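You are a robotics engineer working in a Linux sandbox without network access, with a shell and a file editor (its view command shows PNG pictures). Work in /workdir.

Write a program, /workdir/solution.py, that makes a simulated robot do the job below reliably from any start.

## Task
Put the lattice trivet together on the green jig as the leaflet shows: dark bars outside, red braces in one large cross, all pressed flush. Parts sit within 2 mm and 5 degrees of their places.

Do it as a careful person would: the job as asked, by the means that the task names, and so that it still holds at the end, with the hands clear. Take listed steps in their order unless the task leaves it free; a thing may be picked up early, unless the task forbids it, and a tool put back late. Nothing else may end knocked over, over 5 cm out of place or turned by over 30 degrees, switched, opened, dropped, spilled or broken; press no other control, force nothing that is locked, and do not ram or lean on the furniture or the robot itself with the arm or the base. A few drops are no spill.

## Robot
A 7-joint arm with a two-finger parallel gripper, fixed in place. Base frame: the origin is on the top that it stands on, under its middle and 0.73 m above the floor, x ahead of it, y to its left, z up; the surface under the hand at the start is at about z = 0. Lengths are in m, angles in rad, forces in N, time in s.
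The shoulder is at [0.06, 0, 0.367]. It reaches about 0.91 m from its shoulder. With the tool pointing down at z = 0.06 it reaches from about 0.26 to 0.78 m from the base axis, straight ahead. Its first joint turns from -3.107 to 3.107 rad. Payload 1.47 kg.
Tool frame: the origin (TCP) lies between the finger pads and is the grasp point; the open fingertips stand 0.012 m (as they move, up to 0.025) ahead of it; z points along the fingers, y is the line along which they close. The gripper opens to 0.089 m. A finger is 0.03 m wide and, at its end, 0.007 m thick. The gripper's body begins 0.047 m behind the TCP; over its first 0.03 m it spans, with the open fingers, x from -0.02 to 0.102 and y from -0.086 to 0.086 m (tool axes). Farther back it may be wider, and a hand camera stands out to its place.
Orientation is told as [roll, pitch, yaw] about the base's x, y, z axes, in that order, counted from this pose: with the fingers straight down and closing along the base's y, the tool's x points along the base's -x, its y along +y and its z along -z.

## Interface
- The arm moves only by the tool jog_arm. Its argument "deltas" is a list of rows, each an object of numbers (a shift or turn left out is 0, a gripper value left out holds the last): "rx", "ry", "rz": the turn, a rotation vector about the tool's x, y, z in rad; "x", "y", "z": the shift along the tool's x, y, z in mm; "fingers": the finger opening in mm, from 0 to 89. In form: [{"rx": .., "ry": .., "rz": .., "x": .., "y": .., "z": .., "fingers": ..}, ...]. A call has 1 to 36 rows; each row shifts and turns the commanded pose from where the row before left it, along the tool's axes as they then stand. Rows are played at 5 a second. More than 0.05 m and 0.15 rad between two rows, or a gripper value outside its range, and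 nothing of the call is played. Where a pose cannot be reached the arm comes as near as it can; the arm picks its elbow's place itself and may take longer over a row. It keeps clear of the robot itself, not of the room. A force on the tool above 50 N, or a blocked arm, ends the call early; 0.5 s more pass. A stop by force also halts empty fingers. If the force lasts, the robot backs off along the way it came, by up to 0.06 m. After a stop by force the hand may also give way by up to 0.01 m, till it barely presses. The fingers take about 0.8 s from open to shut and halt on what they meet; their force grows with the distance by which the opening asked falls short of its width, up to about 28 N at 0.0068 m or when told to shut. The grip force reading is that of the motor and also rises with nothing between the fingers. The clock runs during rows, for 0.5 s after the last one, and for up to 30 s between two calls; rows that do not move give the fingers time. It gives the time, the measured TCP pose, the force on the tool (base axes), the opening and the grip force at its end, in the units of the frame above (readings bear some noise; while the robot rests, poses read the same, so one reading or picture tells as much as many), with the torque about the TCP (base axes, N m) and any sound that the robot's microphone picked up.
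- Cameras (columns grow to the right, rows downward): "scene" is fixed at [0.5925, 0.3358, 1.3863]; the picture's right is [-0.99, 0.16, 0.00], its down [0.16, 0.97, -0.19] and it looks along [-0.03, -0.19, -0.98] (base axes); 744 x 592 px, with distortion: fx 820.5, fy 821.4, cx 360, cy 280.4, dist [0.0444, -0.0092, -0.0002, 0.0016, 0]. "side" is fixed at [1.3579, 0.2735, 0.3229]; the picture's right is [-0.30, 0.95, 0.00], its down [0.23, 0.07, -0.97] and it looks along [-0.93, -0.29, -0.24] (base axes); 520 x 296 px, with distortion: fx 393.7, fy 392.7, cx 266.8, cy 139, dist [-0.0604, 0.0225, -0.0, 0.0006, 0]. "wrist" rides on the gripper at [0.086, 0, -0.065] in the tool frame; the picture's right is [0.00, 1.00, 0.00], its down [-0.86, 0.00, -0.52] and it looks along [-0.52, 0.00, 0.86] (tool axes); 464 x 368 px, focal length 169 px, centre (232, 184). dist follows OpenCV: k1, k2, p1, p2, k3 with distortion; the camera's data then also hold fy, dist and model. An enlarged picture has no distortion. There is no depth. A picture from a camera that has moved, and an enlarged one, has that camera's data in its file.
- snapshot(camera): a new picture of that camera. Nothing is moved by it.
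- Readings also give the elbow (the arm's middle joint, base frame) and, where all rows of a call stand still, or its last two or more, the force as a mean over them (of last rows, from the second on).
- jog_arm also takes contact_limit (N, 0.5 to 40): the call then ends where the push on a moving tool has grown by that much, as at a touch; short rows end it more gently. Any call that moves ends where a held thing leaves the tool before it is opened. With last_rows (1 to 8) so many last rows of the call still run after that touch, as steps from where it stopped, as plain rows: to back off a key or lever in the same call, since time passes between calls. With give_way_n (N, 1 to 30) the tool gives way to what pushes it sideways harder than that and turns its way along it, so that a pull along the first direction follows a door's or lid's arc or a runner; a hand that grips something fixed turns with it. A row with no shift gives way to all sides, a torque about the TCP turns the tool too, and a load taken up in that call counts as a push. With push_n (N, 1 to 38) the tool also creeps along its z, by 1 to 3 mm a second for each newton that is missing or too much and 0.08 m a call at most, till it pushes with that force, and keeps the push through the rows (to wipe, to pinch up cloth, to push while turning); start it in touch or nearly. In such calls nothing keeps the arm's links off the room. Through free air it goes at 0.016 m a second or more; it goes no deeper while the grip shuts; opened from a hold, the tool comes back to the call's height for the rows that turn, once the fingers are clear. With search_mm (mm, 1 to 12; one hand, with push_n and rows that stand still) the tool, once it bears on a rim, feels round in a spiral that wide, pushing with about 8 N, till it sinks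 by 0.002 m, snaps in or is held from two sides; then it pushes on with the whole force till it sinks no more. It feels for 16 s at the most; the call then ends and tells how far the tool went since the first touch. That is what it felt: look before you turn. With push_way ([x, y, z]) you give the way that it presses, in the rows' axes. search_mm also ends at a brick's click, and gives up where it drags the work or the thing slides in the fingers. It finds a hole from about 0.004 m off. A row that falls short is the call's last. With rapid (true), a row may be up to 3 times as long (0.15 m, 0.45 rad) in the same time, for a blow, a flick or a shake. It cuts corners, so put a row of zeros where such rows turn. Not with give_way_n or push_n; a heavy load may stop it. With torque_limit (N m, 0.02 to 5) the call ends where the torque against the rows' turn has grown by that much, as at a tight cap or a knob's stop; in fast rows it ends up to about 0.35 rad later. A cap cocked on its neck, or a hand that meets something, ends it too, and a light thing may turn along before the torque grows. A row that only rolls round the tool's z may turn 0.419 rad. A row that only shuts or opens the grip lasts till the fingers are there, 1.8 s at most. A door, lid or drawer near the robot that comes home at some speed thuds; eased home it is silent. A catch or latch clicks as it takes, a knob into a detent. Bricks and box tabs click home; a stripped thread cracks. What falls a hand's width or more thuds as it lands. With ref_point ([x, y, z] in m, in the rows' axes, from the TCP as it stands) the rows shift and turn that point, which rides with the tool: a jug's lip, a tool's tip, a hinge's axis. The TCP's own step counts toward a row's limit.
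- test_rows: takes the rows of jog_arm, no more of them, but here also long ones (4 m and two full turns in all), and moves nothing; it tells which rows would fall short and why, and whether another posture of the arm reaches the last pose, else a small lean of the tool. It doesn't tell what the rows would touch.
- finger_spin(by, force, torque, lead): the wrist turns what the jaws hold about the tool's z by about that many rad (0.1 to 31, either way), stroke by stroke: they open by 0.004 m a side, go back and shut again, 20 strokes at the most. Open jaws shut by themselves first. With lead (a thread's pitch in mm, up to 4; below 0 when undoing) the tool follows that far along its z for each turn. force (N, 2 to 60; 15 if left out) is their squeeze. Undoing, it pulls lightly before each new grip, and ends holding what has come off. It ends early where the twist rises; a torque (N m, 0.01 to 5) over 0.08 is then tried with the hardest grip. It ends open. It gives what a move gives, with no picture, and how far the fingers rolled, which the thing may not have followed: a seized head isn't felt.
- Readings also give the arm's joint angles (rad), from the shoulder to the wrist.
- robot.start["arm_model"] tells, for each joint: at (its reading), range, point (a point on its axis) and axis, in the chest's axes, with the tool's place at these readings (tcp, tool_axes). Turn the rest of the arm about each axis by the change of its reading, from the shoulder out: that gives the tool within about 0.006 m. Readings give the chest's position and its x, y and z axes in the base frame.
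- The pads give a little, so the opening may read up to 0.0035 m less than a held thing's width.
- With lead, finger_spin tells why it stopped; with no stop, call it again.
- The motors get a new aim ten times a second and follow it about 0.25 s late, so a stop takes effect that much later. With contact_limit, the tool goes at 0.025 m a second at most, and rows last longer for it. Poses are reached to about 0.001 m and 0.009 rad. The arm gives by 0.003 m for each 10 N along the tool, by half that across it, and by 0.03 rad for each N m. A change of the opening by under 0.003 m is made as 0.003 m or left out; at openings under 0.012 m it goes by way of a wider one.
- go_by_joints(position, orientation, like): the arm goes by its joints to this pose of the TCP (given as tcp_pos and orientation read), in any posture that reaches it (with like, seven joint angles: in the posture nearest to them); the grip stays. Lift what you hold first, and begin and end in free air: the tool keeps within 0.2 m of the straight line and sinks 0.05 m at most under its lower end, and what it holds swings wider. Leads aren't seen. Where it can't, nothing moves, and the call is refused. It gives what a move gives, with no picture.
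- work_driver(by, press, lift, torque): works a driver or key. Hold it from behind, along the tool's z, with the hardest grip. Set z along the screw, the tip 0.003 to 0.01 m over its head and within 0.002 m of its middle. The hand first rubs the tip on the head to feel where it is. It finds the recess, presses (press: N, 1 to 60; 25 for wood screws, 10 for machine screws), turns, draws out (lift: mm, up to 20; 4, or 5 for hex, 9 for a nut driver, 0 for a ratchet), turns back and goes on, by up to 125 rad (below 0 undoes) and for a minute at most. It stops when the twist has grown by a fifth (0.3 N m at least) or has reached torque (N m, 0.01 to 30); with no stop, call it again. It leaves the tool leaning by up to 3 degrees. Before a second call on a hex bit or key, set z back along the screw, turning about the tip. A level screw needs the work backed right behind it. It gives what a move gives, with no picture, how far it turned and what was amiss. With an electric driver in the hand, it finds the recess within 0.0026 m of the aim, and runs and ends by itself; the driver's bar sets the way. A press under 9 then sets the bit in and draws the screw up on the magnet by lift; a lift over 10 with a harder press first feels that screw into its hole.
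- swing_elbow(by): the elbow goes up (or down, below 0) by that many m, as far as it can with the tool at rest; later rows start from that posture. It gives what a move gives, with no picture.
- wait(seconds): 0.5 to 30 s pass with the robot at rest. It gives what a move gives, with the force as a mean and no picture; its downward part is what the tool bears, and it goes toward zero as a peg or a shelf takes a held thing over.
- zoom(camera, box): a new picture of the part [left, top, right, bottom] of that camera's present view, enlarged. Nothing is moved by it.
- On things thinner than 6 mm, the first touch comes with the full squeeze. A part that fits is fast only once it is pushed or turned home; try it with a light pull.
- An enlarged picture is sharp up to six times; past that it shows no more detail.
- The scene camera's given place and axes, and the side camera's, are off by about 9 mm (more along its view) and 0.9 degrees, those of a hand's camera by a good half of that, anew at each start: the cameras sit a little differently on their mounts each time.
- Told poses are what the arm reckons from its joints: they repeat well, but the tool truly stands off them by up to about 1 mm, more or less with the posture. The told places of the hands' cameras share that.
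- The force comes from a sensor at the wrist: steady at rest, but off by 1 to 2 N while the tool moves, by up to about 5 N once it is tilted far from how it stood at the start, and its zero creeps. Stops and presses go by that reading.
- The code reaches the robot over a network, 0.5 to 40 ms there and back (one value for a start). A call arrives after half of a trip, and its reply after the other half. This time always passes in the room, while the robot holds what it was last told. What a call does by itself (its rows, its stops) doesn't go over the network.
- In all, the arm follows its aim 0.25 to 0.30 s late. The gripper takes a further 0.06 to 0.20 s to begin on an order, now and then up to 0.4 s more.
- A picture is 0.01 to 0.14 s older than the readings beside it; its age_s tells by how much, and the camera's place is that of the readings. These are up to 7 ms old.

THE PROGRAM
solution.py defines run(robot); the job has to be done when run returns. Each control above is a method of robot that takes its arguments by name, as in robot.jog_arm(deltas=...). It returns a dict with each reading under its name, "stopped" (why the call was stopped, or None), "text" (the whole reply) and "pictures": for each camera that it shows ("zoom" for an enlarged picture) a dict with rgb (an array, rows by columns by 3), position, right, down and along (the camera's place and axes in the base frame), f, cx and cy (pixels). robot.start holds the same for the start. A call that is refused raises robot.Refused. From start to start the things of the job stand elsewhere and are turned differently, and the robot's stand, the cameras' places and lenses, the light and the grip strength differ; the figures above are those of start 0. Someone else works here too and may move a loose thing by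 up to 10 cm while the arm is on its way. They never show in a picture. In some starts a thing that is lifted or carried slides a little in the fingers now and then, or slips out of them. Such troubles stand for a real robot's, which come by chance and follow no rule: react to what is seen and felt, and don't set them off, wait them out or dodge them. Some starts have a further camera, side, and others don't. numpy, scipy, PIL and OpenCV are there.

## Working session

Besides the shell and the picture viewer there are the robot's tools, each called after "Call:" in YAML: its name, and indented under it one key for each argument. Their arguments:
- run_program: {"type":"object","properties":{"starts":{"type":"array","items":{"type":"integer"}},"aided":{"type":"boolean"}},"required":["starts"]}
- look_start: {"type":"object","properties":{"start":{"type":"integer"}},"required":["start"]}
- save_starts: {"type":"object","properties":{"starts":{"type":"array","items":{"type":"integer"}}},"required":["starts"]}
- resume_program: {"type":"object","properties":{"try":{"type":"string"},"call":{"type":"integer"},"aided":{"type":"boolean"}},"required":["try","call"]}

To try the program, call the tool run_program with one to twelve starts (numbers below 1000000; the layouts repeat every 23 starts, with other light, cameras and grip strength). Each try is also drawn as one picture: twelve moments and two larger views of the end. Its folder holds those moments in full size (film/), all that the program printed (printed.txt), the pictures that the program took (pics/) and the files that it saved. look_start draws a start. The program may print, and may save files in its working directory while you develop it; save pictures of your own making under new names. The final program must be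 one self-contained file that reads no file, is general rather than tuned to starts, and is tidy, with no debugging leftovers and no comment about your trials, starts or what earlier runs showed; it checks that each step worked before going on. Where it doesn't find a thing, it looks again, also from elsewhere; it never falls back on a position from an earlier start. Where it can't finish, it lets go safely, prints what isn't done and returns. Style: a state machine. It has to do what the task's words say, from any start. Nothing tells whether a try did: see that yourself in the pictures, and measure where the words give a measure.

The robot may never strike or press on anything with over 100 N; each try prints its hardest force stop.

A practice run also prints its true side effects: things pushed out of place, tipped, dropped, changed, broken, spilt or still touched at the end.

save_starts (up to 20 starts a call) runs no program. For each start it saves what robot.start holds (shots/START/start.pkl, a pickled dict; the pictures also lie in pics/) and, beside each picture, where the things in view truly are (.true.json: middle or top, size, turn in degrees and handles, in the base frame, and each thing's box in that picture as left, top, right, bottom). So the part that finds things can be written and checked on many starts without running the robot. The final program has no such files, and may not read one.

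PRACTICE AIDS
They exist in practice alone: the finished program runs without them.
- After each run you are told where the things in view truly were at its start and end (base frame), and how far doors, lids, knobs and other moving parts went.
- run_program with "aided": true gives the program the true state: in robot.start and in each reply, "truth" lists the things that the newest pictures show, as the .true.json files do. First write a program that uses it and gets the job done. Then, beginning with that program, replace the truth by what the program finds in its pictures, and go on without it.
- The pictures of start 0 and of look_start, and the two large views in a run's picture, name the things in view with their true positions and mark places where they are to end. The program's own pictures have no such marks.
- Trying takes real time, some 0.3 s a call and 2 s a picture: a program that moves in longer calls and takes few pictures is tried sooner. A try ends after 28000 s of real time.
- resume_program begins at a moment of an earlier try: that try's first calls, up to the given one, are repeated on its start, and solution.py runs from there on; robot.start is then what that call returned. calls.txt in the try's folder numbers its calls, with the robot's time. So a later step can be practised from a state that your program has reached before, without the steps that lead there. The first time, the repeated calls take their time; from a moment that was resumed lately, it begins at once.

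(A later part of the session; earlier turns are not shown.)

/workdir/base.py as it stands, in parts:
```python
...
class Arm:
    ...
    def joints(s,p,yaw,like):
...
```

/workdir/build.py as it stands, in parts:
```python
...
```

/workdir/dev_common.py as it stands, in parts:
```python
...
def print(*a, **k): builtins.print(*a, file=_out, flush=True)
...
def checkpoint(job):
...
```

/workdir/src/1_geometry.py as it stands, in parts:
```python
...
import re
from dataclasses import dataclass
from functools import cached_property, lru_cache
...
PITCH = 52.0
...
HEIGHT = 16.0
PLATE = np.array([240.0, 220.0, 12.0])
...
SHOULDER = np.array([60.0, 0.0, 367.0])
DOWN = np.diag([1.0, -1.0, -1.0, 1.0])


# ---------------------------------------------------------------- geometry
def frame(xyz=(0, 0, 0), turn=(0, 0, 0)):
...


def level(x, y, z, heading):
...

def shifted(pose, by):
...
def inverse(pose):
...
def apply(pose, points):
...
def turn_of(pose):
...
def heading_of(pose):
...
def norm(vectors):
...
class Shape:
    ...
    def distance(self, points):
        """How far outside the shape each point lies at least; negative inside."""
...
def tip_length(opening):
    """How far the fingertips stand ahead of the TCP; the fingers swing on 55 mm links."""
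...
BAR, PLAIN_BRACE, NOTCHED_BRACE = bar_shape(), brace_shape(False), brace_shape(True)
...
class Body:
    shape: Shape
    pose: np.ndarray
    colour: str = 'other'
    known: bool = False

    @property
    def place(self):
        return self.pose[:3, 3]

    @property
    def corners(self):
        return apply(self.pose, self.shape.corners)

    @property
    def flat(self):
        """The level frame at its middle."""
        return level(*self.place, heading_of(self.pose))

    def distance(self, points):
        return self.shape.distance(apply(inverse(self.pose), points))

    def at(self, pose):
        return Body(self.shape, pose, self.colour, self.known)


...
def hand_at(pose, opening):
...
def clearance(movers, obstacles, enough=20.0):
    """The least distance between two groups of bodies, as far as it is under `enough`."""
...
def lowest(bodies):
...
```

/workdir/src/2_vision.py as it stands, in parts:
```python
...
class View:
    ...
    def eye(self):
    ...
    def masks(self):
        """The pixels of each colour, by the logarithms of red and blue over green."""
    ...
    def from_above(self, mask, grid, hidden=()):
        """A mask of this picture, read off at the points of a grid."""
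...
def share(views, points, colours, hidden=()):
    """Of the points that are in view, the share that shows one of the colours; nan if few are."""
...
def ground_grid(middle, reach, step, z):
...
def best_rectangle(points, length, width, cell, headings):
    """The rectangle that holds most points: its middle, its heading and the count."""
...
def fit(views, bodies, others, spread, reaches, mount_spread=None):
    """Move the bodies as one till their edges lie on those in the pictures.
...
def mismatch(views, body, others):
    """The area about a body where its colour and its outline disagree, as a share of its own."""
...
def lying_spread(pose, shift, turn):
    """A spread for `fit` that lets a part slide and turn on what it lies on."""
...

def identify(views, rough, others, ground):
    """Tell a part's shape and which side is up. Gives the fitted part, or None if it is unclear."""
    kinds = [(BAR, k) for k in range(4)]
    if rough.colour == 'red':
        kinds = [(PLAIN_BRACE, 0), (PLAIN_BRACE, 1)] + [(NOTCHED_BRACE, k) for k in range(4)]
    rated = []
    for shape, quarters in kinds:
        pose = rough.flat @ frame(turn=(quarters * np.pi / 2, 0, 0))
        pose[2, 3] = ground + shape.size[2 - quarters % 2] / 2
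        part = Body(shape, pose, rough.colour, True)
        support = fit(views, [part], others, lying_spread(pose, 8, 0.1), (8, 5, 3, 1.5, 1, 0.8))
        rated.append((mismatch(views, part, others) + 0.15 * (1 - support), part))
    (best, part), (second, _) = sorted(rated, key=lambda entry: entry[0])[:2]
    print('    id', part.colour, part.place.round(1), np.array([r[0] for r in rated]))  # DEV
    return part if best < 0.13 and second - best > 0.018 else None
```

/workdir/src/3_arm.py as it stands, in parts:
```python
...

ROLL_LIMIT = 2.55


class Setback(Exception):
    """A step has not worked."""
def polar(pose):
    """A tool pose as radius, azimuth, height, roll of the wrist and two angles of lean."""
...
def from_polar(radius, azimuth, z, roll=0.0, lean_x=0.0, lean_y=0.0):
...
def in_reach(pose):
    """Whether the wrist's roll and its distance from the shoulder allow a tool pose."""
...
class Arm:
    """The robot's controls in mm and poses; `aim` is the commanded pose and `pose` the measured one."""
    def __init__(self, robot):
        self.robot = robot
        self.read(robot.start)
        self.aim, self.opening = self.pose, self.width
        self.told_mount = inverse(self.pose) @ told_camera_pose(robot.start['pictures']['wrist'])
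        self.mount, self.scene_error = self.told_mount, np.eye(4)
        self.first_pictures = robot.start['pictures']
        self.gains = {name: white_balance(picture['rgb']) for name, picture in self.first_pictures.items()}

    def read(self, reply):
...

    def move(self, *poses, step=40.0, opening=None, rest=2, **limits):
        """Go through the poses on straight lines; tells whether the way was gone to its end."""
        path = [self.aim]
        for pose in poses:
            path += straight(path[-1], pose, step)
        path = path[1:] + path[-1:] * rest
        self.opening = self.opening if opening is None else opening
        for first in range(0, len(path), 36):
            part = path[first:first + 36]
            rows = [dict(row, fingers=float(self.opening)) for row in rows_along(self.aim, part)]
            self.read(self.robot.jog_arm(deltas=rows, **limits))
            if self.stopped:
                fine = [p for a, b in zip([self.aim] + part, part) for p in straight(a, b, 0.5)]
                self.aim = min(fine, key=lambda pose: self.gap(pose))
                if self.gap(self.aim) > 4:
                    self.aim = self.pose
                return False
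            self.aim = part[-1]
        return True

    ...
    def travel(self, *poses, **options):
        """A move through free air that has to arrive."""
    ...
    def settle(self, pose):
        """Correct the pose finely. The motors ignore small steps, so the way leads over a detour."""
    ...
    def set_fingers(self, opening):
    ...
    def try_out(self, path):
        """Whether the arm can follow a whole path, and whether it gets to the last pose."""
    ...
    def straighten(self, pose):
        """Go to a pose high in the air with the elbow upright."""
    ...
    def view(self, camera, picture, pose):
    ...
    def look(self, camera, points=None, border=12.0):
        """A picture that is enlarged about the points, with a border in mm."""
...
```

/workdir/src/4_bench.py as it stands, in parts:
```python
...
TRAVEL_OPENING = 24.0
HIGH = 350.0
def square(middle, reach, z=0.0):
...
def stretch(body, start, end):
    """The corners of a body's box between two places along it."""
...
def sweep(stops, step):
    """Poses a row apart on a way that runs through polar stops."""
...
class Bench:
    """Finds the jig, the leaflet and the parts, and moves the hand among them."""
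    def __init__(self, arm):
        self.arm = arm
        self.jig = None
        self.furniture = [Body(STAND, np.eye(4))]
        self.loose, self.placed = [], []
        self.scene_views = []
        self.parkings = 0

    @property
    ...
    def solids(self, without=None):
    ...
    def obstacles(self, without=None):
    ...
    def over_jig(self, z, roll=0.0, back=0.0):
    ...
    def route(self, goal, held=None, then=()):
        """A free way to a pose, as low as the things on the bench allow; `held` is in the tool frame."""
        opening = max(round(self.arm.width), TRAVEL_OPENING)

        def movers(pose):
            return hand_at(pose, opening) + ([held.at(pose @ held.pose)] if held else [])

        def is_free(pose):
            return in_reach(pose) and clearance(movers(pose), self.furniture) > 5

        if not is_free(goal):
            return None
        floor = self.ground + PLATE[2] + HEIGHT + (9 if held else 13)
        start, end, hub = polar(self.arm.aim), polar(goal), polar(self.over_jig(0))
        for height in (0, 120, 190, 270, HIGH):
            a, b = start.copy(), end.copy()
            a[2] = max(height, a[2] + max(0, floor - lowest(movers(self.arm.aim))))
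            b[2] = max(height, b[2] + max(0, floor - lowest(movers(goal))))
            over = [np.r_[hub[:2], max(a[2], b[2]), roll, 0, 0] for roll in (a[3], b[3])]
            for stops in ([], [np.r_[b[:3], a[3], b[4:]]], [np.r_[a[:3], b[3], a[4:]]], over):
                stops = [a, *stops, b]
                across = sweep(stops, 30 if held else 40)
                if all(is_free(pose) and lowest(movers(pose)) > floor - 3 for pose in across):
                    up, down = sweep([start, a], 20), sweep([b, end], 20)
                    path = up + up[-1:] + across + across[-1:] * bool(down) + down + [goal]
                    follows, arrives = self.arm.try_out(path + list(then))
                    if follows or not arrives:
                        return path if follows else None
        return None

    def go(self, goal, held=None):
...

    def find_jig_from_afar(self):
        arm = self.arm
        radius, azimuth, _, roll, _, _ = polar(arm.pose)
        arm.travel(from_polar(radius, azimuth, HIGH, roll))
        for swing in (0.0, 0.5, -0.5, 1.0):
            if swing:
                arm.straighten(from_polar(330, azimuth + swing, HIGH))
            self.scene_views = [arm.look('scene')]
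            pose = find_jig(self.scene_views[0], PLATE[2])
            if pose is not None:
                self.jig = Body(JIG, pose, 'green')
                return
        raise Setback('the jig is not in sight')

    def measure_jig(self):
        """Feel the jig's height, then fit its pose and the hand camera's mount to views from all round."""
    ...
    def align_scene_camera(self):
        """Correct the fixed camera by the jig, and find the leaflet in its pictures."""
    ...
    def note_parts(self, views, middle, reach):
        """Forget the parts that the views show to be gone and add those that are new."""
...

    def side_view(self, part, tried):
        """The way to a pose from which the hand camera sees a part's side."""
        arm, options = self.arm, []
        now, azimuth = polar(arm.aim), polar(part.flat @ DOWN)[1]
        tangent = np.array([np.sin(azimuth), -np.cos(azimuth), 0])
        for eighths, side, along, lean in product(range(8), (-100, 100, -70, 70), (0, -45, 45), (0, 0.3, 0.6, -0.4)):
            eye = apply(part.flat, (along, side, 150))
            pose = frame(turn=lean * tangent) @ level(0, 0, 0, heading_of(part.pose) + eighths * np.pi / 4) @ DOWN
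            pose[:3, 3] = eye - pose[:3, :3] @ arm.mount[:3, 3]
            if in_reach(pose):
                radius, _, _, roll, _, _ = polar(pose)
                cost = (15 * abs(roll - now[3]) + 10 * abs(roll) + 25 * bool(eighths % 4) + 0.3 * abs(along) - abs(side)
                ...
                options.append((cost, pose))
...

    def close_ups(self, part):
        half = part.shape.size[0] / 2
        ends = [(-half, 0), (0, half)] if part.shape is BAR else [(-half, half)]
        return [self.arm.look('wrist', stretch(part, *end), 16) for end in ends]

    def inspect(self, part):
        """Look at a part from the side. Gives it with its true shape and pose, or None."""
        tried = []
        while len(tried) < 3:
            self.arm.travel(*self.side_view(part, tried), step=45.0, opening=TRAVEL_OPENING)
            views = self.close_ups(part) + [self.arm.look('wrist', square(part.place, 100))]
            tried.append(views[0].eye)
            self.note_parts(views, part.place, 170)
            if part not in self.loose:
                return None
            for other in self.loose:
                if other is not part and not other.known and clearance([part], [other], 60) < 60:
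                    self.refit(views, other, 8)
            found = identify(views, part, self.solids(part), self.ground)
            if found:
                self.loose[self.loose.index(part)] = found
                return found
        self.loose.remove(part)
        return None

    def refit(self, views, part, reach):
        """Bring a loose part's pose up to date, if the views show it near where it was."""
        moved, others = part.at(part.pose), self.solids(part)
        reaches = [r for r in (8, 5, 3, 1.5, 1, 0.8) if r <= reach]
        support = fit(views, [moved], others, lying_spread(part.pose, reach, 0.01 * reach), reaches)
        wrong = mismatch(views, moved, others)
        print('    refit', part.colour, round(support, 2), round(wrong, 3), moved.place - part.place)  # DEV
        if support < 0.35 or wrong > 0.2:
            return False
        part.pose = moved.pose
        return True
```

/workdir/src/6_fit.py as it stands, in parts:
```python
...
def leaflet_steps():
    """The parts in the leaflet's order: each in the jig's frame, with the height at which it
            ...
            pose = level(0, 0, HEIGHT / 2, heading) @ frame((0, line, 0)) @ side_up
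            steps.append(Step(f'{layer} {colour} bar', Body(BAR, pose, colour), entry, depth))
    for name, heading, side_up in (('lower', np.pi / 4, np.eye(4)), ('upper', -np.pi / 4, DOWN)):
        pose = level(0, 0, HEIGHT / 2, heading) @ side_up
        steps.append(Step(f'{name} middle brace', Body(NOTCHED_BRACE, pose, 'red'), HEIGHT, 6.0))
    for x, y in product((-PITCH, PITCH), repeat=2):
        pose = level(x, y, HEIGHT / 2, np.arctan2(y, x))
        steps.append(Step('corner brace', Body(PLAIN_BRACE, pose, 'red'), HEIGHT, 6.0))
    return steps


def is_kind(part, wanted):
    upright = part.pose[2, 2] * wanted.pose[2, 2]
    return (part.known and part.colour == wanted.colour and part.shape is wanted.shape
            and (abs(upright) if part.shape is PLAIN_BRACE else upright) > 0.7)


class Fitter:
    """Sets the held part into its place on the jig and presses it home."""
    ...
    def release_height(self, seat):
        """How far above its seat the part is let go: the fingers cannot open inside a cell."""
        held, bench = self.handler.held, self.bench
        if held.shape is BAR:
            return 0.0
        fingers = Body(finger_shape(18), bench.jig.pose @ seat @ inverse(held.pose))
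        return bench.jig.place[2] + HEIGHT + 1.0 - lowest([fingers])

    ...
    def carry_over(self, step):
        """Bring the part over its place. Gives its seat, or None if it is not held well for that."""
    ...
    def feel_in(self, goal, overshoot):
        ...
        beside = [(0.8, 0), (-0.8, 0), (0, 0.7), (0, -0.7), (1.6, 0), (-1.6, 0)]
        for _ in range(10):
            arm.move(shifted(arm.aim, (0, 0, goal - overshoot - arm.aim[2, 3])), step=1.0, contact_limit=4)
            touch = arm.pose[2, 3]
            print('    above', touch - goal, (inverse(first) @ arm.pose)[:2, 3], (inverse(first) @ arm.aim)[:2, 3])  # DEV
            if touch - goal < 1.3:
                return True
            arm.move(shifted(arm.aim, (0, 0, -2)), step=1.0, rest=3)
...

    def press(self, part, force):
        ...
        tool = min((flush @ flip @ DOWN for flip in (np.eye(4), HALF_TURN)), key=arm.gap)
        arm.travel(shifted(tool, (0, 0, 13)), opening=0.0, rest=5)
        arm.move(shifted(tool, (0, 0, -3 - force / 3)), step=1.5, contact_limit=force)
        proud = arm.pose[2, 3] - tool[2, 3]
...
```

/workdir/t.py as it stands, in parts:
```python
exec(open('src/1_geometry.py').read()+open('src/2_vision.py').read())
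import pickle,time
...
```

```bash
cd /workdir && cp -r src src_bak3 && python3 - <<'EOF'
import re
def sub(f,a,b,n=1):
    s=open(f).read(); assert s.count(a)>=1,(f,a); open(f,'w').write(s.replace(a,b) if n==0 else s.replace(a,b,n))
g='src/1_geometry.py'
sub(g,'''        """The level frame at its middle."""
        return level(*self.place, heading_of(self.pose))
''','''        """The frame at its middle that has x along it and y level."""
        return level(*self.place, heading_of(self.pose)) @ frame(turn=(0, -np.arcsin(self.pose[2, 0]), 0))

    @property
    def extent(self):
        """Its length, breadth and height as it lies."""
        return np.ptp(apply(inverse(self.flat), self.corners), axis=0)
''')
sub(g,'''DOWN = np.diag([1.0, -1.0, -1.0, 1.0])
''','''DOWN = np.diag([1.0, -1.0, -1.0, 1.0])
HALF_TURN = np.diag([-1.0, -1.0, 1.0, 1.0])
''')
v='src/2_vision.py'
s=open(v).read()
s=s[:s.index('def identify(')]+'''def readings(views, rough, others, ground=None):
    """Each shape and side up that a part may have, fitted to the views and rated; the best first.

    Without a `ground` to lie on, the part may be propped up on other things.
    """
    kinds = [(BAR, k) for k in range(4)]
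    if rough.colour == 'red':
        kinds = [(PLAIN_BRACE, 0), (PLAIN_BRACE, 1)] + [(NOTCHED_BRACE, k) for k in range(4)]
    rated = []
    for shape, quarters in kinds:
        pose = rough.flat @ frame(turn=(quarters * np.pi / 2, 0, 0))
        if ground is None:
            spread = (8, 5, 5, 0.2, 10 / shape.size[0], 10 / shape.size[0])
        else:
            pose[2, 3] = ground + shape.size[2 - quarters % 2] / 2
            spread = lying_spread(pose, 8, 0.1)
        part = Body(shape, pose, rough.colour)
        support = fit(views, [part], others, spread, (8, 5, 3, 1.5, 1, 0.8))
        rated.append((mismatch(views, part, others) + 0.15 * (1 - support), part))
    print('    id', part.colour, part.place.round(1), np.array([r[0] for r in rated]))  # DEV
    return sorted(rated, key=lambda entry: entry[0])


def identify(views, rough, others, ground):
    """Tell a lying part's shape and which side is up. Gives the fitted part, or None if it is unclear."""
    (best, part), (second, _) = readings(views, rough, others, ground)[:2]
    part.known = True
    return part if best < 0.13 and second - best > 0.018 else None


def find_stray(views, rough, others, ground):
    """A part that may lie on other things, from the space that shows its colour from all sides."""
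    cell, length = 2.5, rough.shape.size[0]
    grid = np.vstack([ground_grid(rough.place, 200, cell, ground + z) for z in np.arange(2, 58, cell)])
    alike = [other for other in others if other.colour == rough.colour]
    coloured = np.all([view.from_above(view.masks[rough.colour], grid) for view in views], axis=0)
    unexplained = np.sum([view.from_above(view.masks[rough.colour], grid, alike) for view in views], axis=0)
    points = grid[coloured & (unexplained >= 2)]
    least = 0.2 * rough.shape.size.prod() / cell ** 3
    print('    stray', len(points), least)  # DEV
    if len(points) < least:
        return None
    place, heading, _ = best_rectangle(points[:, :2], length, 14, cell, np.radians(np.arange(0, 180, 3)))
    base = level(*place, 0, heading)
    along, across, z = apply(inverse(base), points).T
    own = (np.abs(along) < length / 2 + 8) & (np.abs(across) < 11)
    if own.sum() < least or np.ptp(along[own]) < 0.6 * length:
        return None
    middle = np.percentile(along[own], (2, 98)).mean()
    (yaw, rise), (aside, height) = np.polyfit(along[own] - middle, np.c_[across, z][own], 1)
    pose = base @ level(middle, aside, height, np.arctan(yaw)) @ frame(turn=(0, -np.arctan(rise), 0))
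    wrong, part = readings(views, rough.at(pose), others)[0]
    print('    stray at', pose[:3, 3], rise, part.place, part.pose[2, :3], wrong)  # DEV
    return part if wrong < 0.5 else None
'''
open(v,'w').write(s)

a='src/3_arm.py'
sub(a,'''        self.aim, self.opening = self.pose, self.width
''','''        self.aim, self.opening, self.slip_pose = self.pose, self.width, None
''')
sub(a,'''    def move(self, *poses,''','''    @property
    def twisted(self):
        """Whether the elbow has swung aside or the wrist has turned over."""
        return max(abs(self.joints[2]), abs(self.joints[4])) > 0.9 or self.joints[5] < 0

    def move(self, *poses,''')
sub(a,'''        self.opening = self.opening if opening is None else opening
''','''        gripping = self.opening == 0 and not opening and self.width > EMPTY
        self.opening = self.opening if opening is None else opening
''')
sub(a,'''            self.read(self.robot.jog_arm(deltas=rows, **limits))
            if self.stopped:
''','''            before = self.pose
            self.read(self.robot.jog_arm(deltas=rows, **limits))
            if gripping and (self.width < EMPTY or 'left the tool' in str(self.stopped)):
                self.aim, self.slip_pose = self.pose, self.pose if self.stopped else before
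                raise Setback('the part has slipped out of the fingers')
            if self.stopped:
''')
sub(a,'''ROLL_LIMIT = 2.55
''','''ROLL_LIMIT = 2.55
EMPTY = 4.0
''')

b='src/4_bench.py'
sub(b,'''        self.scene_views = []
        self.parkings = 0
''','''        self.scene_views, self.stray_eyes = [], []
        self.parkings = 0
''')
sub(b,'''        floor = self.ground + PLATE[2] + HEIGHT + (9 if held else 13)
''','''        tops = [self.jig.place[2] + HEIGHT] + [part.corners[:, 2].max() for part in self.loose]
        floor = max(tops) + (9 if held else 13)
''')
sub(b,'''                across = sweep(stops, 30 if held else 40)
''','''                across = sweep(stops, 16 if held else 40)
''')
sub(b,'''                    up, down = sweep([start, a], 20), sweep([b, end], 20)
''','''                    up, down = sweep([start, a], 16), sweep([b, end], 16)
''')
sub(b,'''    def find_jig_from_afar(self):
''','''    def untwist(self, held=None):
        """Bring a twisted arm back to its plain posture, high over the bench."""
        if not self.arm.twisted:
            return
        azimuth = polar(self.over_jig(0))[1]
        plain = from_polar(360, azimuth, HIGH)
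        for pose in (plain, from_polar(360, azimuth, HIGH, polar(self.arm.aim)[3]), from_polar(440, azimuth, 250)):
            path = self.route(pose, held)
            if path:
                self.arm.travel(*path, step=45.0)
                break
        else:
            self.arm.move(shifted(self.arm.aim, (0, 0, HIGH - self.arm.aim[2, 3])))
        if self.arm.twisted:
            self.arm.straighten(plain)

    def find_jig_from_afar(self):
''')
sub(b,'''    def side_view(self, part, tried):
''','''    def scan(self):
        """Look over the bench with the hand camera, for what the fixed camera misses."""
        azimuth = polar(self.over_jig(0))[1]
        for roll, swing in product((0.0, 2.3), (-0.8, 0.0, 0.8)):
            path = self.route(from_polar(480, azimuth + swing, 300, roll))
            if path:
                self.arm.travel(*path, step=45.0, opening=TRAVEL_OPENING)
                middle = self.arm.pose[:3, 3] * (1, 1, 0)
                views = [self.arm.look('wrist', square(middle + (x, y, 0), 150)) for x in (-140, 140) for y in (-140, 140)]
                self.note_parts(views, middle, 290)

    def side_view(self, part, tried):
''')
s=open(b).read()
s=s[:s.index('    def close_ups(')]+'''    def close_ups(self, part):
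        half = part.shape.size[0] / 2
        ends = [(-half, 0), (0, half)] if part.shape is BAR else [(-half, half)]
        return [self.arm.look('wrist', stretch(part, *end), 16) for end in ends]

    def inspect(self, part):
        """Look at a part from the side, to tell its shape and pose. False if it is there but stays unclear."""
        tried = []
        while len(tried) < 2:
            self.arm.travel(*self.side_view(part, tried), step=45.0, opening=TRAVEL_OPENING)
            views = self.close_ups(part) + [self.arm.look('wrist', square(part.place, 100))]
            tried.append(views[0].eye)
            self.note_parts(views, part.place, 170)
            if part not in self.loose:
                return True
            for other in self.loose:
                if other is not part and not other.known and 0 < clearance([part], [other], 60) < 60:
                    self.refit(views, other, 8)
            found = identify(views, part, self.solids(part), self.ground)
            if found:
                self.replace(part, found)
                return True
        return False

    def replace(self, rough, found):
        """List a part in place of its rough sighting, and of any other sighting of it."""
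        self.loose = [found] + [part for part in self.loose if part is not rough and (
            part.colour != found.colour or found.distance(part.place[None])[0] > 2)]

    def locate_stray(self, rough):
        """Look from three sides for a part that may lie on other things. Gives it, or None."""
        views = []
        for _ in range(3):
            self.arm.travel(*self.side_view(rough, self.stray_eyes[-4:]), step=45.0, opening=TRAVEL_OPENING)
            views.append(self.arm.look('wrist', rough.corners, 60))
            self.stray_eyes.append(views[-1].eye)
        found = find_stray(views, rough, self.solids(rough), self.ground)
        self.forget(rough)
        if found:
            self.replace(rough, found)
        return found

    def forget(self, part):
        self.loose = [other for other in self.loose if other is not part]

    def refit(self, views, part, reach):
        """Bring a loose part's pose up to date, if the views show it near where it was."""
        moved, others = part.at(part.pose), self.solids(part)
        reaches = [r for r in (8, 5, 3, 1.5, 1, 0.8) if r <= reach]
        support = fit(views, [moved], others, lying_spread(part.pose, reach, 0.01 * reach), reaches)
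        wrong = mismatch(views, moved, others)
        print('    refit', part.colour, round(support, 2), round(wrong, 3), moved.place - part.place)  # DEV
        if support < 0.35 or wrong > 0.2:
            return False
        part.pose = moved.pose
        return True
'''
open(b,'w').write(s)
EOF
cat > src/5_hand.py <<'EOF'


# ---------------------------------------------------------------- taking and setting down

APPROACH = 34.0
EASY_RADIUS = 480.0
MIDDLE_TOOTH = PITCH - 12.7


@dataclass
class Grasp:
    pose: np.ndarray
    width: float
    opening: float


def between_fingers(pose):
    """Where a part at this pose in the tool frame comes to be once the fingers have closed on it."""
    normal = pose[:3, np.abs(pose[1, :3]).argmax()]
    turn = np.cross(normal * np.sign(normal[1]), (0, 1, 0))
    squared = frame(turn=turn * np.arcsin(norm(turn)) / max(norm(turn), 1e-9)) @ pose
    squared[:3, 3] = pose[:3, 3] * (1, 0, 1)
    return squared


def either_way_round(tool):
    """The poses in reach that put the fingers in the same places, the one with less roll first."""
    return sorted(filter(in_reach, (tool, tool @ HALF_TURN)), key=lambda pose: abs(polar(pose)[3]))


def grasps(part, depth):
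    """The grasps that would hold a part, the plainest first.

    A bar is taken a little off its middle, so that the hand camera sees its near end.
    A brace may also be taken from end to end.
    """
    length, breadth, height = part.extent
    shifts = (3, 52, -52, 26, -26, 70, -70, 86, -86) if part.shape is BAR else (0, 8, -8, 16, -16)
    pitches, rolls = np.arange(-6, 7) * 0.13, np.arange(-4, 5) * 0.095
    options = [(0.2 * abs(shift - 1) + 80 * abs(pitch) + 150 * abs(roll) + 40 * bool(pitch or roll),
                (shift, 0, 0), pitch, roll, breadth) for shift, pitch, roll in product(shifts, pitches[1:-1], rolls)]
    if part.shape is not BAR:
        options += [(80 + 60 * abs(pitch), (0, 0, np.pi / 2), pitch, 0, length) for pitch in pitches]
    options = [(cost - play + 200 * (deep < depth), play, deep, *rest)
               for (cost, *rest), play, deep in product(options, (12, 8, 5), (depth, 3.5))]
    for _, play, deep, (shift, _, yaw), pitch, roll, width in sorted(options):
        opening = round(width) + play
        axes = level(shift, 0, height / 2 - 5, yaw) @ frame(turn=(roll, 0, 0)) @ frame(turn=(0, pitch, 0))
        dip = 15 * abs(axes[2, 0]) + (opening / 2 + 7) * abs(axes[2, 1])
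        sink = min(deep - 5 + dip, (height - 6.5 - dip) / axes[2, 2])
        if sink > (3 - height / 4 if yaw else -2):
            tool = part.flat @ axes @ DOWN @ frame((0, 0, sink - tip_length(opening)))
            poses = either_way_round(tool) if not shift else [
                pose for pose in (tool, part.flat @ HALF_TURN @ inverse(part.flat) @ tool) if in_reach(pose)]
            for pose in sorted(poses, key=lambda pose: abs(polar(pose)[3])):
                yield Grasp(pose, width, opening)


def rolls_over(part, wanted):
    """The ways to stand up a part that lies on its side: a lengthwise grasp and the tool's poses after it.

    The fingers take a brace by its ends and a bar by its middle tooth, and turn it over the edge
    on which it lies. A bar whose teeth must go down is taken with just the fingers' corners.
    """
    notches_up = wanted.pose[2, 2] > 0
    ways = [1] if part.shape is BAR else [1, -1] if part.shape is PLAIN_BRACE else [1 if notches_up else -1]
    lean, turn, corner = (0.96, -1.17, (6.5, 0, 8.3)) if part.shape is BAR and not notches_up else (0, 1.2, (1, 0, 2.5))
    width = MIDDLE_TOOTH if part.shape is BAR else part.shape.size[0]
    opening = round(width) + (4 if part.shape is BAR else 8)
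    for way in ways:
        x, y, _ = way * part.pose[:3, 2]
        base = level(*part.place[:2], lowest([part]), np.arctan2(y, x))
        tool = base @ frame(corner, (0, -lean, 0)) @ DOWN @ frame((15, 0, -tip_length(width)))
        edge = base @ frame((-np.sign(turn) * HEIGHT / 2, 0, 0))
        turned = [shifted(edge @ frame(turn=(0, -angle, 0)) @ inverse(edge) @ tool, (0, 0, 3))
                  for angle in np.linspace(0, turn, 13)]
        leaning = turned[-1] if turn > 0 else tool
        outward = (part.place - SHOULDER) * (1, 1, 0)
        if all(map(in_reach, turned)) and leaning[:3, 2] @ outward < 0.3 * norm(outward):
            yield Grasp(tool, width, opening), turned


def rakes(part):
    """The ways to draw a part toward easier reach with the shut, slanted fingers: a pose and a direction."""
    def strain(place):
        return abs(norm((place - SHOULDER)[:2]) - EASY_RADIUS)

    _, breadth, height = part.extent
    shifts = (0, 30, -30, 60, -60, 82, -82) if part.shape is BAR else (0,)
    for shift, lean, pitch, flip in product(shifts, (0.62, 0.7, 0.78), (0, 0.25, -0.25), (np.eye(4), HALF_TURN)):
        base = part.flat @ flip
        if strain(base[:3, 3] + 50 * base[:3, 1]) < strain(base[:3, 3]) - 15:
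            corner = (shift, -breadth / 2 - 4 - 5 * np.tan(lean), height / 2 - 5)
            axes = base @ frame(corner, (-lean, 0, 0)) @ frame(turn=(0, pitch, 0))
            for pose in either_way_round(axes @ frame((0, -7, tip_length(0))) @ DOWN):
                yield pose, base[:3, 1]


class Handler:
    """Takes parts off the bench, sets them down, and keeps track of the one in the fingers."""

    def __init__(self, arm, bench):
        self.arm, self.bench = arm, bench
        self.held = None
        self.bad_places = []

    @property
    def carried(self):
        return self.held.at(self.arm.pose @ self.held.pose)

    def has_room(self, pose, opening, part):
        hand = hand_at(pose, opening)
        return clearance(hand, self.bench.solids(part), 2) > 1.2 and clearance(hand, self.bench.furniture, 5) > 4

    def approach(self, grasp, then=()):
        """Go to where a grasp begins, if there is a way to it and on through the poses that follow."""
        path = self.bench.route(grasp.pose @ frame((0, 0, -APPROACH)), then=[grasp.pose, *then])
        if path:
            self.arm.travel(*path, step=45.0, opening=grasp.opening)
        return bool(path)

    def grip(self, part, grasp):
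        """Make sure that the part still lies there, and close the fingers on it. Gives how it had moved."""
        arm, bench, before = self.arm, self.bench, part.flat
        bench.forget(part)
        print('    grasp', polar(grasp.pose), grasp.opening, (inverse(before) @ grasp.pose)[:3, 3])  # DEV
        if not bench.refit(bench.close_ups(part), part, 5):
            raise Setback('the part is not where it was')
        moved = level(*part.place, heading_of(part.pose)) @ inverse(level(*before[:3, 3], heading_of(before)))
        arm.settle(moved @ grasp.pose @ frame((0, 0, -16)))
        if not arm.move(arm.aim @ frame((0, 0, 16)), step=2.0, contact_limit=6):
            self.let_go(grasp.opening)
            raise Setback('the fingers met something on their way down')
        arm.move(opening=0.0, rest=1)
        if not max(EMPTY, grasp.width - 8) < arm.width < grasp.width + 3:
            self.let_go(grasp.opening)
            raise Setback('the fingers did not close on the part')
        self.held = part.at(between_fingers(inverse(arm.pose) @ part.pose))
        return moved

    def take(self, part, depth):
        """Grip a part and lift it; False if no grasp fits."""
        arm = self.arm
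        roomy = (grasp for grasp in grasps(part, depth) if self.has_room(grasp.pose, grasp.opening, part))
        grasp = next(filter(self.approach, islice(roomy, 30)), None)
        if grasp is None:
            return False
        self.grip(part, grasp)
        arm.travel(shifted(arm.aim, (0, 0, 6)), shifted(arm.aim, (0, 0, 30)), step=6.0)
        self.measure_held(self.bench.close_ups(self.carried))
        return True

    def let_go(self, opening, retreat=APPROACH):
        self.arm.set_fingers(opening)
        self.held = None
        self.arm.travel(self.arm.aim @ frame((0, 0, -retreat)), step=10.0)

    def measure_held(self, views):
        """Find how the part sits in the fingers. Its depth and tilt are only changed when it has clearly slid."""
        others, axes = self.bench.solids(), np.abs(self.held.pose[:3, :3].T)
        loose = np.r_[axes @ (3, 0.5, 3), axes @ (0.002, 0.05, 0.004)]
        tight = np.r_[axes @ (2, 0.5, 0.05), axes @ (0.001, 0.0005, 0.004)]
        steady, slid, far = self.carried, self.carried, self.carried
        steady_support = fit(views, [steady], others, tight, (3, 1.5, 1, 0.8))
        support = fit(views, [slid], others, loose, (4, 2, 1.2, 0.8))
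        if support < 0.7 and fit(views, [far], others, 2.5 * loose, (10, 6, 4, 2, 1.2, 0.8)) > support + 0.15:
            slid = far
        moves = (slid.corners - steady.corners) @ self.arm.pose[:3, :3]
        has_slid = moves[:, 2].max() > 2.6 or np.abs(moves[:, 0]).min() > 2
        d = inverse(self.arm.pose) @ slid.pose  # DEV
        print('    held', 'SLID' if has_slid else 'same', 'far' * (slid is far), round(steady_support, 2), round(support, 2), round(moves[:, 2].max(), 2), d[:3, 3], 'd', (d - self.held.pose)[:3, 3], 1000 * turn_of(d @ inverse(self.held.pose)))  # DEV
        self.held.pose = inverse(self.arm.pose) @ (slid if has_slid else steady).pose

    def resting_places(self, tilt):
        """Poses on bare table, with room all round, where the held part could lie; the nearest first."""
        bench, part = self.bench, self.carried
        quarters = round(np.arctan2(part.pose[2, 1], part.pose[2, 2]) / (np.pi / 2))
        rest = frame(turn=(quarters * np.pi / 2 + tilt, 0, 0))
        z = bench.ground - lowest([part.at(rest)])
        middle, roll = polar(bench.over_jig(0))[1], polar(self.arm.aim)[3]
        half = part.shape.size[0] / 2 + 15
        footprint = np.array(list(product(np.linspace(-half, half, 15), (-25, -12, 0, 12, 25), [-z])))
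        options = []
        for radius, swing, eighths in product(range(330, 640, 40), np.arange(-1.5, 1.51, 0.1), range(8)):
            pose = from_polar(radius, middle + swing, z, eighths * np.pi / 4) @ DOWN @ rest
            tool, place = pose @ inverse(self.held.pose), pose[:3, 3]
            if in_reach(tool) and all(norm(place - bad) > 100 for bad in self.bad_places):
                _, _, _, new_roll, _, lean_y = polar(tool)
                turn = abs(new_roll - roll) + abs(new_roll) + 8 * max(0, -lean_y - 0.25)
                options.append((norm(place - part.place) + norm(place - bench.jig.place) + 60 * turn, pose))
        for _, pose in sorted(options, key=lambda option: option[0]):
            lying = part.at(pose)
            if (clearance([lying], bench.solids(), 30) > 28 and clearance([lying], bench.furniture, 100) > 90
                    and share(bench.scene_views, apply(lying.flat, footprint), ['table'], bench.furniture[:2]) > 0.95):
                yield pose

    def set_down(self, suits=None, tilt=0.0):
        """Lay the held part on a free place from which it can be taken plainly.

        With a `tilt` it is stood on its edge, from where it tips onto its side.
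        """
        arm, bench = self.arm, self.bench
        places = (pose for pose in self.resting_places(tilt) if suits is None or suits(self.held.at(pose)))
        for pose in islice(places, 25):
            tool = pose @ inverse(self.held.pose)
            roomy = self.has_room(tool, round(arm.width) + 9, None)
            path = roomy and bench.route(shifted(tool, (0, 0, 20)), self.held, then=[tool])
            if path:
                break
        else:
            return False
        arm.travel(*path, step=45.0)
        self.measure_held(bench.close_ups(self.carried))
        tool = pose @ inverse(self.held.pose)
        arm.travel(shifted(tool, (0, 0, 20)), rest=0)
        arm.move(shifted(tool, (0, 0, -5)), step=2.0, contact_limit=4)
        print('    down', arm.pose[2, 3] - tool[2, 3])  # DEV
        if arm.pose[2, 3] - tool[2, 3] > 7:
            self.bad_places.append(pose[:3, 3])
            arm.travel(shifted(arm.aim, (0, 0, 25)))
            raise Setback('the place on the bench is not free')
        bench.loose.append(Body(self.held.shape, pose, self.held.colour, self.held.known and not tilt))
        self.let_go(round(arm.width) + 9)
        return True

    def roomy_rolls(self, part, wanted):
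        return [(grasp, turned) for grasp, turned in rolls_over(part, wanted)
                if all(self.has_room(pose, grasp.opening, part) for pose in turned[::4])]

    def can_roll(self, part, wanted):
        return any(self.arm.try_out([shifted(grasp.pose, (0, 0, 120)), *turned])[0]
                   for grasp, turned in self.roomy_rolls(part, wanted))

    def roll_over(self, part, wanted):
        """Stand up a part that lies on its side; False if that cannot be done where it lies."""
        arm = self.arm
        for grasp, turned in self.roomy_rolls(part, wanted):
            if self.approach(grasp, turned):
                moved = self.grip(part, grasp)
                arm.travel(*(moved @ pose for pose in turned))
                gap = lowest([self.carried, hand_at(arm.pose, grasp.opening)[0]]) - self.bench.ground
                arm.move(shifted(arm.aim, (0, 0, -gap)), step=1.0, contact_limit=3)
                print('    rolled', gap, self.carried.pose[2])  # DEV
                self.bench.loose.append(Body(part.shape, self.carried.flat, part.colour))
                self.let_go(grasp.opening)
                return True
        return False

    def rake(self, part):
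        """Draw a part to where it can be gripped; False if there is no way or no room for that."""
        arm, bench = self.arm, self.bench
        for pose, way in islice((rake for rake in rakes(part) if self.has_room(rake[0], 0, part)), 30):
            pull = 0
            while pull < 90 and self.has_room(shifted(pose, (pull + 10) * way), 0, part) and clearance(
                    [part.at(shifted(part.pose, (pull + 10) * way))], bench.obstacles(part)) > 14:
                pull += 10
            end = shifted(pose, (pull + 4) * way)
            path = pull >= 20 and bench.route(shifted(pose, (0, 0, 22)), then=[pose, end])
            if path:
                print('    rake', polar(pose), pull)  # DEV
                arm.travel(*path, step=45.0, opening=0.0)
                bench.forget(part)
                if arm.move(pose, step=2.0, contact_limit=6):
                    arm.move(end, step=5.0, contact_limit=8)
                arm.travel(shifted(arm.aim, (0, 0, 30) - 6 * way), step=10.0)
                return True
        return False
EOF
python3 - <<'EOF'
def sub(f,a,b,n=1):
    s=open(f).read(); assert s.count(a)>=1,(f,a); open(f,'w').write(s.replace(a,b) if n==0 else s.replace(a,b,n))
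f='/workdir/src/6_fit.py'
sub(f,'''def is_kind(part, wanted):
    upright = part.pose[2, 2] * wanted.pose[2, 2]
    return (part.known and part.colour == wanted.colour and part.shape is wanted.shape
            and (abs(upright) if part.shape is PLAIN_BRACE else upright) > 0.7)
''','''def lie_of(part, wanted):
    """How a part of the wanted kind lies: 'right', 'side' or 'upside down'. None for any other part."""
    if not (part.known and part.colour == wanted.colour and part.shape is wanted.shape):
        return None
    upright = part.pose[2, 2] * wanted.pose[2, 2]
    if abs(upright) < 0.7:
        return 'side'
    return 'right' if upright > 0 or part.shape is PLAIN_BRACE else 'upside down'
''')
sub(f,'''        held, bench = self.handler.held, self.bench
        seat = step.part.pose @''','''        held, bench = self.handler.held, self.bench
        if abs(held.pose[0, 0]) < 0.9 or abs(held.pose[0, 3]) > 12:
            return []
        seat = step.part.pose @''')
sub(f,'''        for _ in range(10):
            arm.move(shifted(arm.aim, (0, 0, goal - overshoot - arm.aim[2, 3])), step=1.0, contact_limit=4)''','''        for attempt in range(10):
            arm.move(shifted(arm.aim, (0, 0, goal - overshoot - arm.aim[2, 3])), step=1.0, contact_limit=4)''')
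sub(f,'''            if touch - goal < 1.3:
''','''            if touch - goal < (1.3 if attempt < 3 else 4.3):
''')
sub(f,'''        arm.travel(shifted(tool, (0, 0, 13)), opening=0.0, rest=5)
''','''        if arm.gap(tool) > 40:
            self.bench.go(shifted(tool, (0, 0, 30)))
        arm.travel(shifted(tool, (0, 0, 13)), opening=0.0, rest=5)
''')
EOF
cat > src/7_job.py <<'EOF'


# ---------------------------------------------------------------- the job

PATIENCE = 70


class Job:
    """A state machine: each state is a method that gives the next one."""

    def __init__(self, robot):
        self.arm = Arm(robot)
        self.bench = Bench(self.arm)
        self.handler = Handler(self.arm, self.bench)
        self.fitter = Fitter(self.arm, self.bench, self.handler)
        self.steps = leaflet_steps()
        self.part = None        # the loose part that is being dealt with
        self.hemmed_in = None   # a part for which room is being made
        self.astray = None      # a part that may lie on the jig or on other parts
        self.effort = 0         # the states that have run since the last part went in
        self.searches = 0

    @property
    def step(self):
        return self.steps[len(self.bench.placed)]

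    @property
    def seated(self):
        """The step's part as it will sit on the jig."""
        return self.step.part.at(self.bench.jig.pose @ self.step.part.pose)

    def work(self, state):
        while state:
            print('STATE', state.__name__, len(self.bench.placed))  # DEV
            self.effort += 1
            try:
                state = state() if self.effort < PATIENCE else self.give_up()
            except (Setback, self.arm.robot.Refused) as setback:
                print(f'Setback: {setback}.')
                state = self.recover

    def calibrate(self):
        self.bench.find_jig_from_afar()
        self.bench.measure_jig()
        self.bench.align_scene_camera()
        return self.survey

    def survey(self):
        self.bench.survey()
        return self.choose

    def choose(self):
        """Pick the next thing to do for the step at hand."""
        bench = self.bench
        bench.untwist()
        checkpoint(self)  # DEV
        if len(bench.placed) == len(self.steps):
            return self.finish
        if self.astray:
            return self.rescue
        wanted = self.step.part
        alike = sorted((part for part in bench.loose if part.colour == wanted.colour),
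                       key=lambda part: norm(part.place - bench.jig.place))
        right, side, upside_down = ([part for part in alike if lie_of(part, wanted) == lie]
                                    for lie in ('right', 'side', 'upside down'))
        wanted_so = sum(lie_of(step.part, wanted) == 'upside down' for step in self.steps[len(bench.placed):])
        for state, parts in ((self.take, right), (self.inspect, [part for part in alike if not part.known]),
                             (self.roll_over, side), (self.take, upside_down[wanted_so:])):
            if parts:
                self.part, self.hemmed_in = parts[0], None
                return state
        return self.search

    def search(self):
        """Look for a missing part: in turn with the fixed camera, with the hand camera, and on the jig."""
        self.searches += 1
        if self.searches % 4 == 2:
            self.bench.scan()
        elif self.searches % 4 == 0:
            self.astray = self.step.part.at(shifted(self.bench.jig.pose, (0, 0, HEIGHT)))
        else:
            self.bench.survey()
        return self.choose

    def inspect(self):
        if not self.bench.inspect(self.part):
            self.astray = self.part
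        return self.choose

    def take(self):
        if not self.handler.take(self.part, self.step.depth if self.part.known else 6.0):
            return self.make_room
        if self.part is self.astray:
            self.astray = None
        return self.insert if lie_of(self.part, self.step.part) == 'right' else self.set_down

    def make_room(self):
        """No grasp fits: draw the part nearer, or else take a neighbour out of the way."""
        part, bench = self.part, self.bench
        if lowest([part]) < bench.ground + 3 and self.handler.rake(part):
            if part is self.astray:
                self.astray = None
            return self.survey
        neighbours = [(clearance([part], [other], 110), other) for other in bench.loose if other is not part]
        for gap, other in sorted(neighbours, key=lambda entry: entry[0]):
            if gap < 110 and not other.known:
                self.part = other
                return self.inspect
            if gap < 110 and self.handler.take(other, 7.5):
                self.hemmed_in = part
                return self.set_down
        bench.forget(part)
        raise Setback('a part cannot be gripped where it lies')

    def roll_over(self):
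        return self.choose if self.handler.roll_over(self.part, self.step.part) else self.take

    def set_down(self):
        """Lay the held part down as the next move needs it: far from a hemmed-in part, with room
        for rolling it over, or so that it tips off its wrong side."""
        handler, wanted = self.handler, self.step.part
        lie = lie_of(handler.carried, wanted)
        if self.hemmed_in:
            done = handler.set_down(lambda lying: clearance([lying], [self.hemmed_in], 120) > 110)
        elif lie == 'side':
            done = handler.set_down(lambda lying: handler.can_roll(lying, wanted))
        else:
            done = lie == 'upside down' and (handler.set_down(tilt=0.85) or handler.set_down(tilt=-0.85))
        if not (done or handler.set_down()):
            raise Setback('there is no free place on the bench')
        return self.choose

    def insert(self):
        seat = self.fitter.carry_over(self.step)
        if seat is None:
            return self.set_down
        self.fitter.insert(self.step, seat)
        self.astray = self.seated
        return self.press

    def press(self):
        """Press the part home, and feel that it is flush."""
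        if not any(-1.8 < self.fitter.press(self.seated, force) < 0.9 for force in (12, 28)):
            raise Setback(f'the {self.step.name} is not flush')
        self.bench.placed.append(self.seated)
        self.astray, self.effort, self.searches = None, 0, 0
        return self.choose

    def rescue(self):
        """Find a part that has gone astray and take it up, unless it has fallen into its place."""
        self.part = self.astray = self.bench.locate_stray(self.astray)
        if self.part is None:
            return self.survey
        off = norm(self.part.corners[:, None] - self.seated.corners).min(1).max()
        print('    off', off)  # DEV
        if self.part.colour == self.step.part.colour and off < 2.5:
            self.bench.forget(self.part)
            return self.press
        return self.take

    def recover(self):
        arm, bench, handler = self.arm, self.bench, self.handler
        if arm.slip_pose is not None:
            lost = handler.held.at(arm.slip_pose @ handler.held.pose)
            arm.slip_pose = handler.held = None
            if clearance([lost.at(level(*lost.place[:2], bench.jig.place[2], heading_of(lost.pose)))], [bench.jig], 45) < 45:
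                self.astray = Body(lost.shape, level(*lost.place[:2], bench.ground + 25, heading_of(lost.pose)), lost.colour)
        if not handler.held:
            arm.move(shifted(arm.aim, (0, 0, np.clip(110 - arm.aim[2, 3], 0, 70))), step=15.0)
        if len(bench.furniture) == 1:
            return self.calibrate
        bench.untwist(handler.held)
        return self.set_down if handler.held else self.choose if self.astray else self.survey

    def finish(self):
        self.bench.go(self.bench.over_jig(130, back=30))
        self.arm.set_fingers(60); self.arm.look('wrist')  # DEV
        print('The trivet is put together.')

    def give_up(self):
        arm, handler = self.arm, self.handler
        print('Not done:', ', '.join(step.name for step in self.steps[len(self.bench.placed):]) or 'moving clear')
        with suppress(Setback, arm.robot.Refused):
            if handler.held and not handler.set_down():
                arm.move(shifted(arm.aim, (0, 0, -arm.aim[2, 3])), step=4.0, contact_limit=4)
        with suppress(Setback, arm.robot.Refused):
            arm.set_fingers(min(89.0, arm.width + 9))
            arm.move(shifted(arm.aim, (0, 0, max(0, 150 - arm.aim[2, 3]))))


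def run(robot):
    job = Job(robot)
    job.work(job.calibrate)
EOF
sed -i 's/^from dataclasses import dataclass/from contextlib import suppress\nfrom dataclasses import dataclass/' src/1_geometry.py
sed -i "s/Step(f'{layer} {colour} bar', Body(BAR, pose, colour)/Step(f'{layer} {colour} bar', Body(BAR, pose, colour, True)/; s/Body(NOTCHED_BRACE, pose, 'red')/Body(NOTCHED_BRACE, pose, 'red', True)/; s/Body(PLAIN_BRACE, pose, 'red')/Body(PLAIN_BRACE, pose, 'red', True)/" src/6_fit.py
grep -n "Body(" src/6_fit.py; python3 build.py dev
```

```text
18:            steps.append(Step(f'{layer} {colour} bar', Body(BAR, pose, colour, True), entry, depth))
21:        steps.append(Step(f'{name} middle brace', Body(NOTCHED_BRACE, pose, 'red', True), HEIGHT, 6.0))
24:        steps.append(Step('corner brace', Body(PLAIN_BRACE, pose, 'red', True), HEIGHT, 6.0))
49:        fingers = Body(finger_shape(18), bench.jig.pose @ seat @ inverse(held.pose))
62:            room = clearance([Body(finger_shape(20), tool)], [bench.jig] + bench.placed, 2)
1755 lines
```

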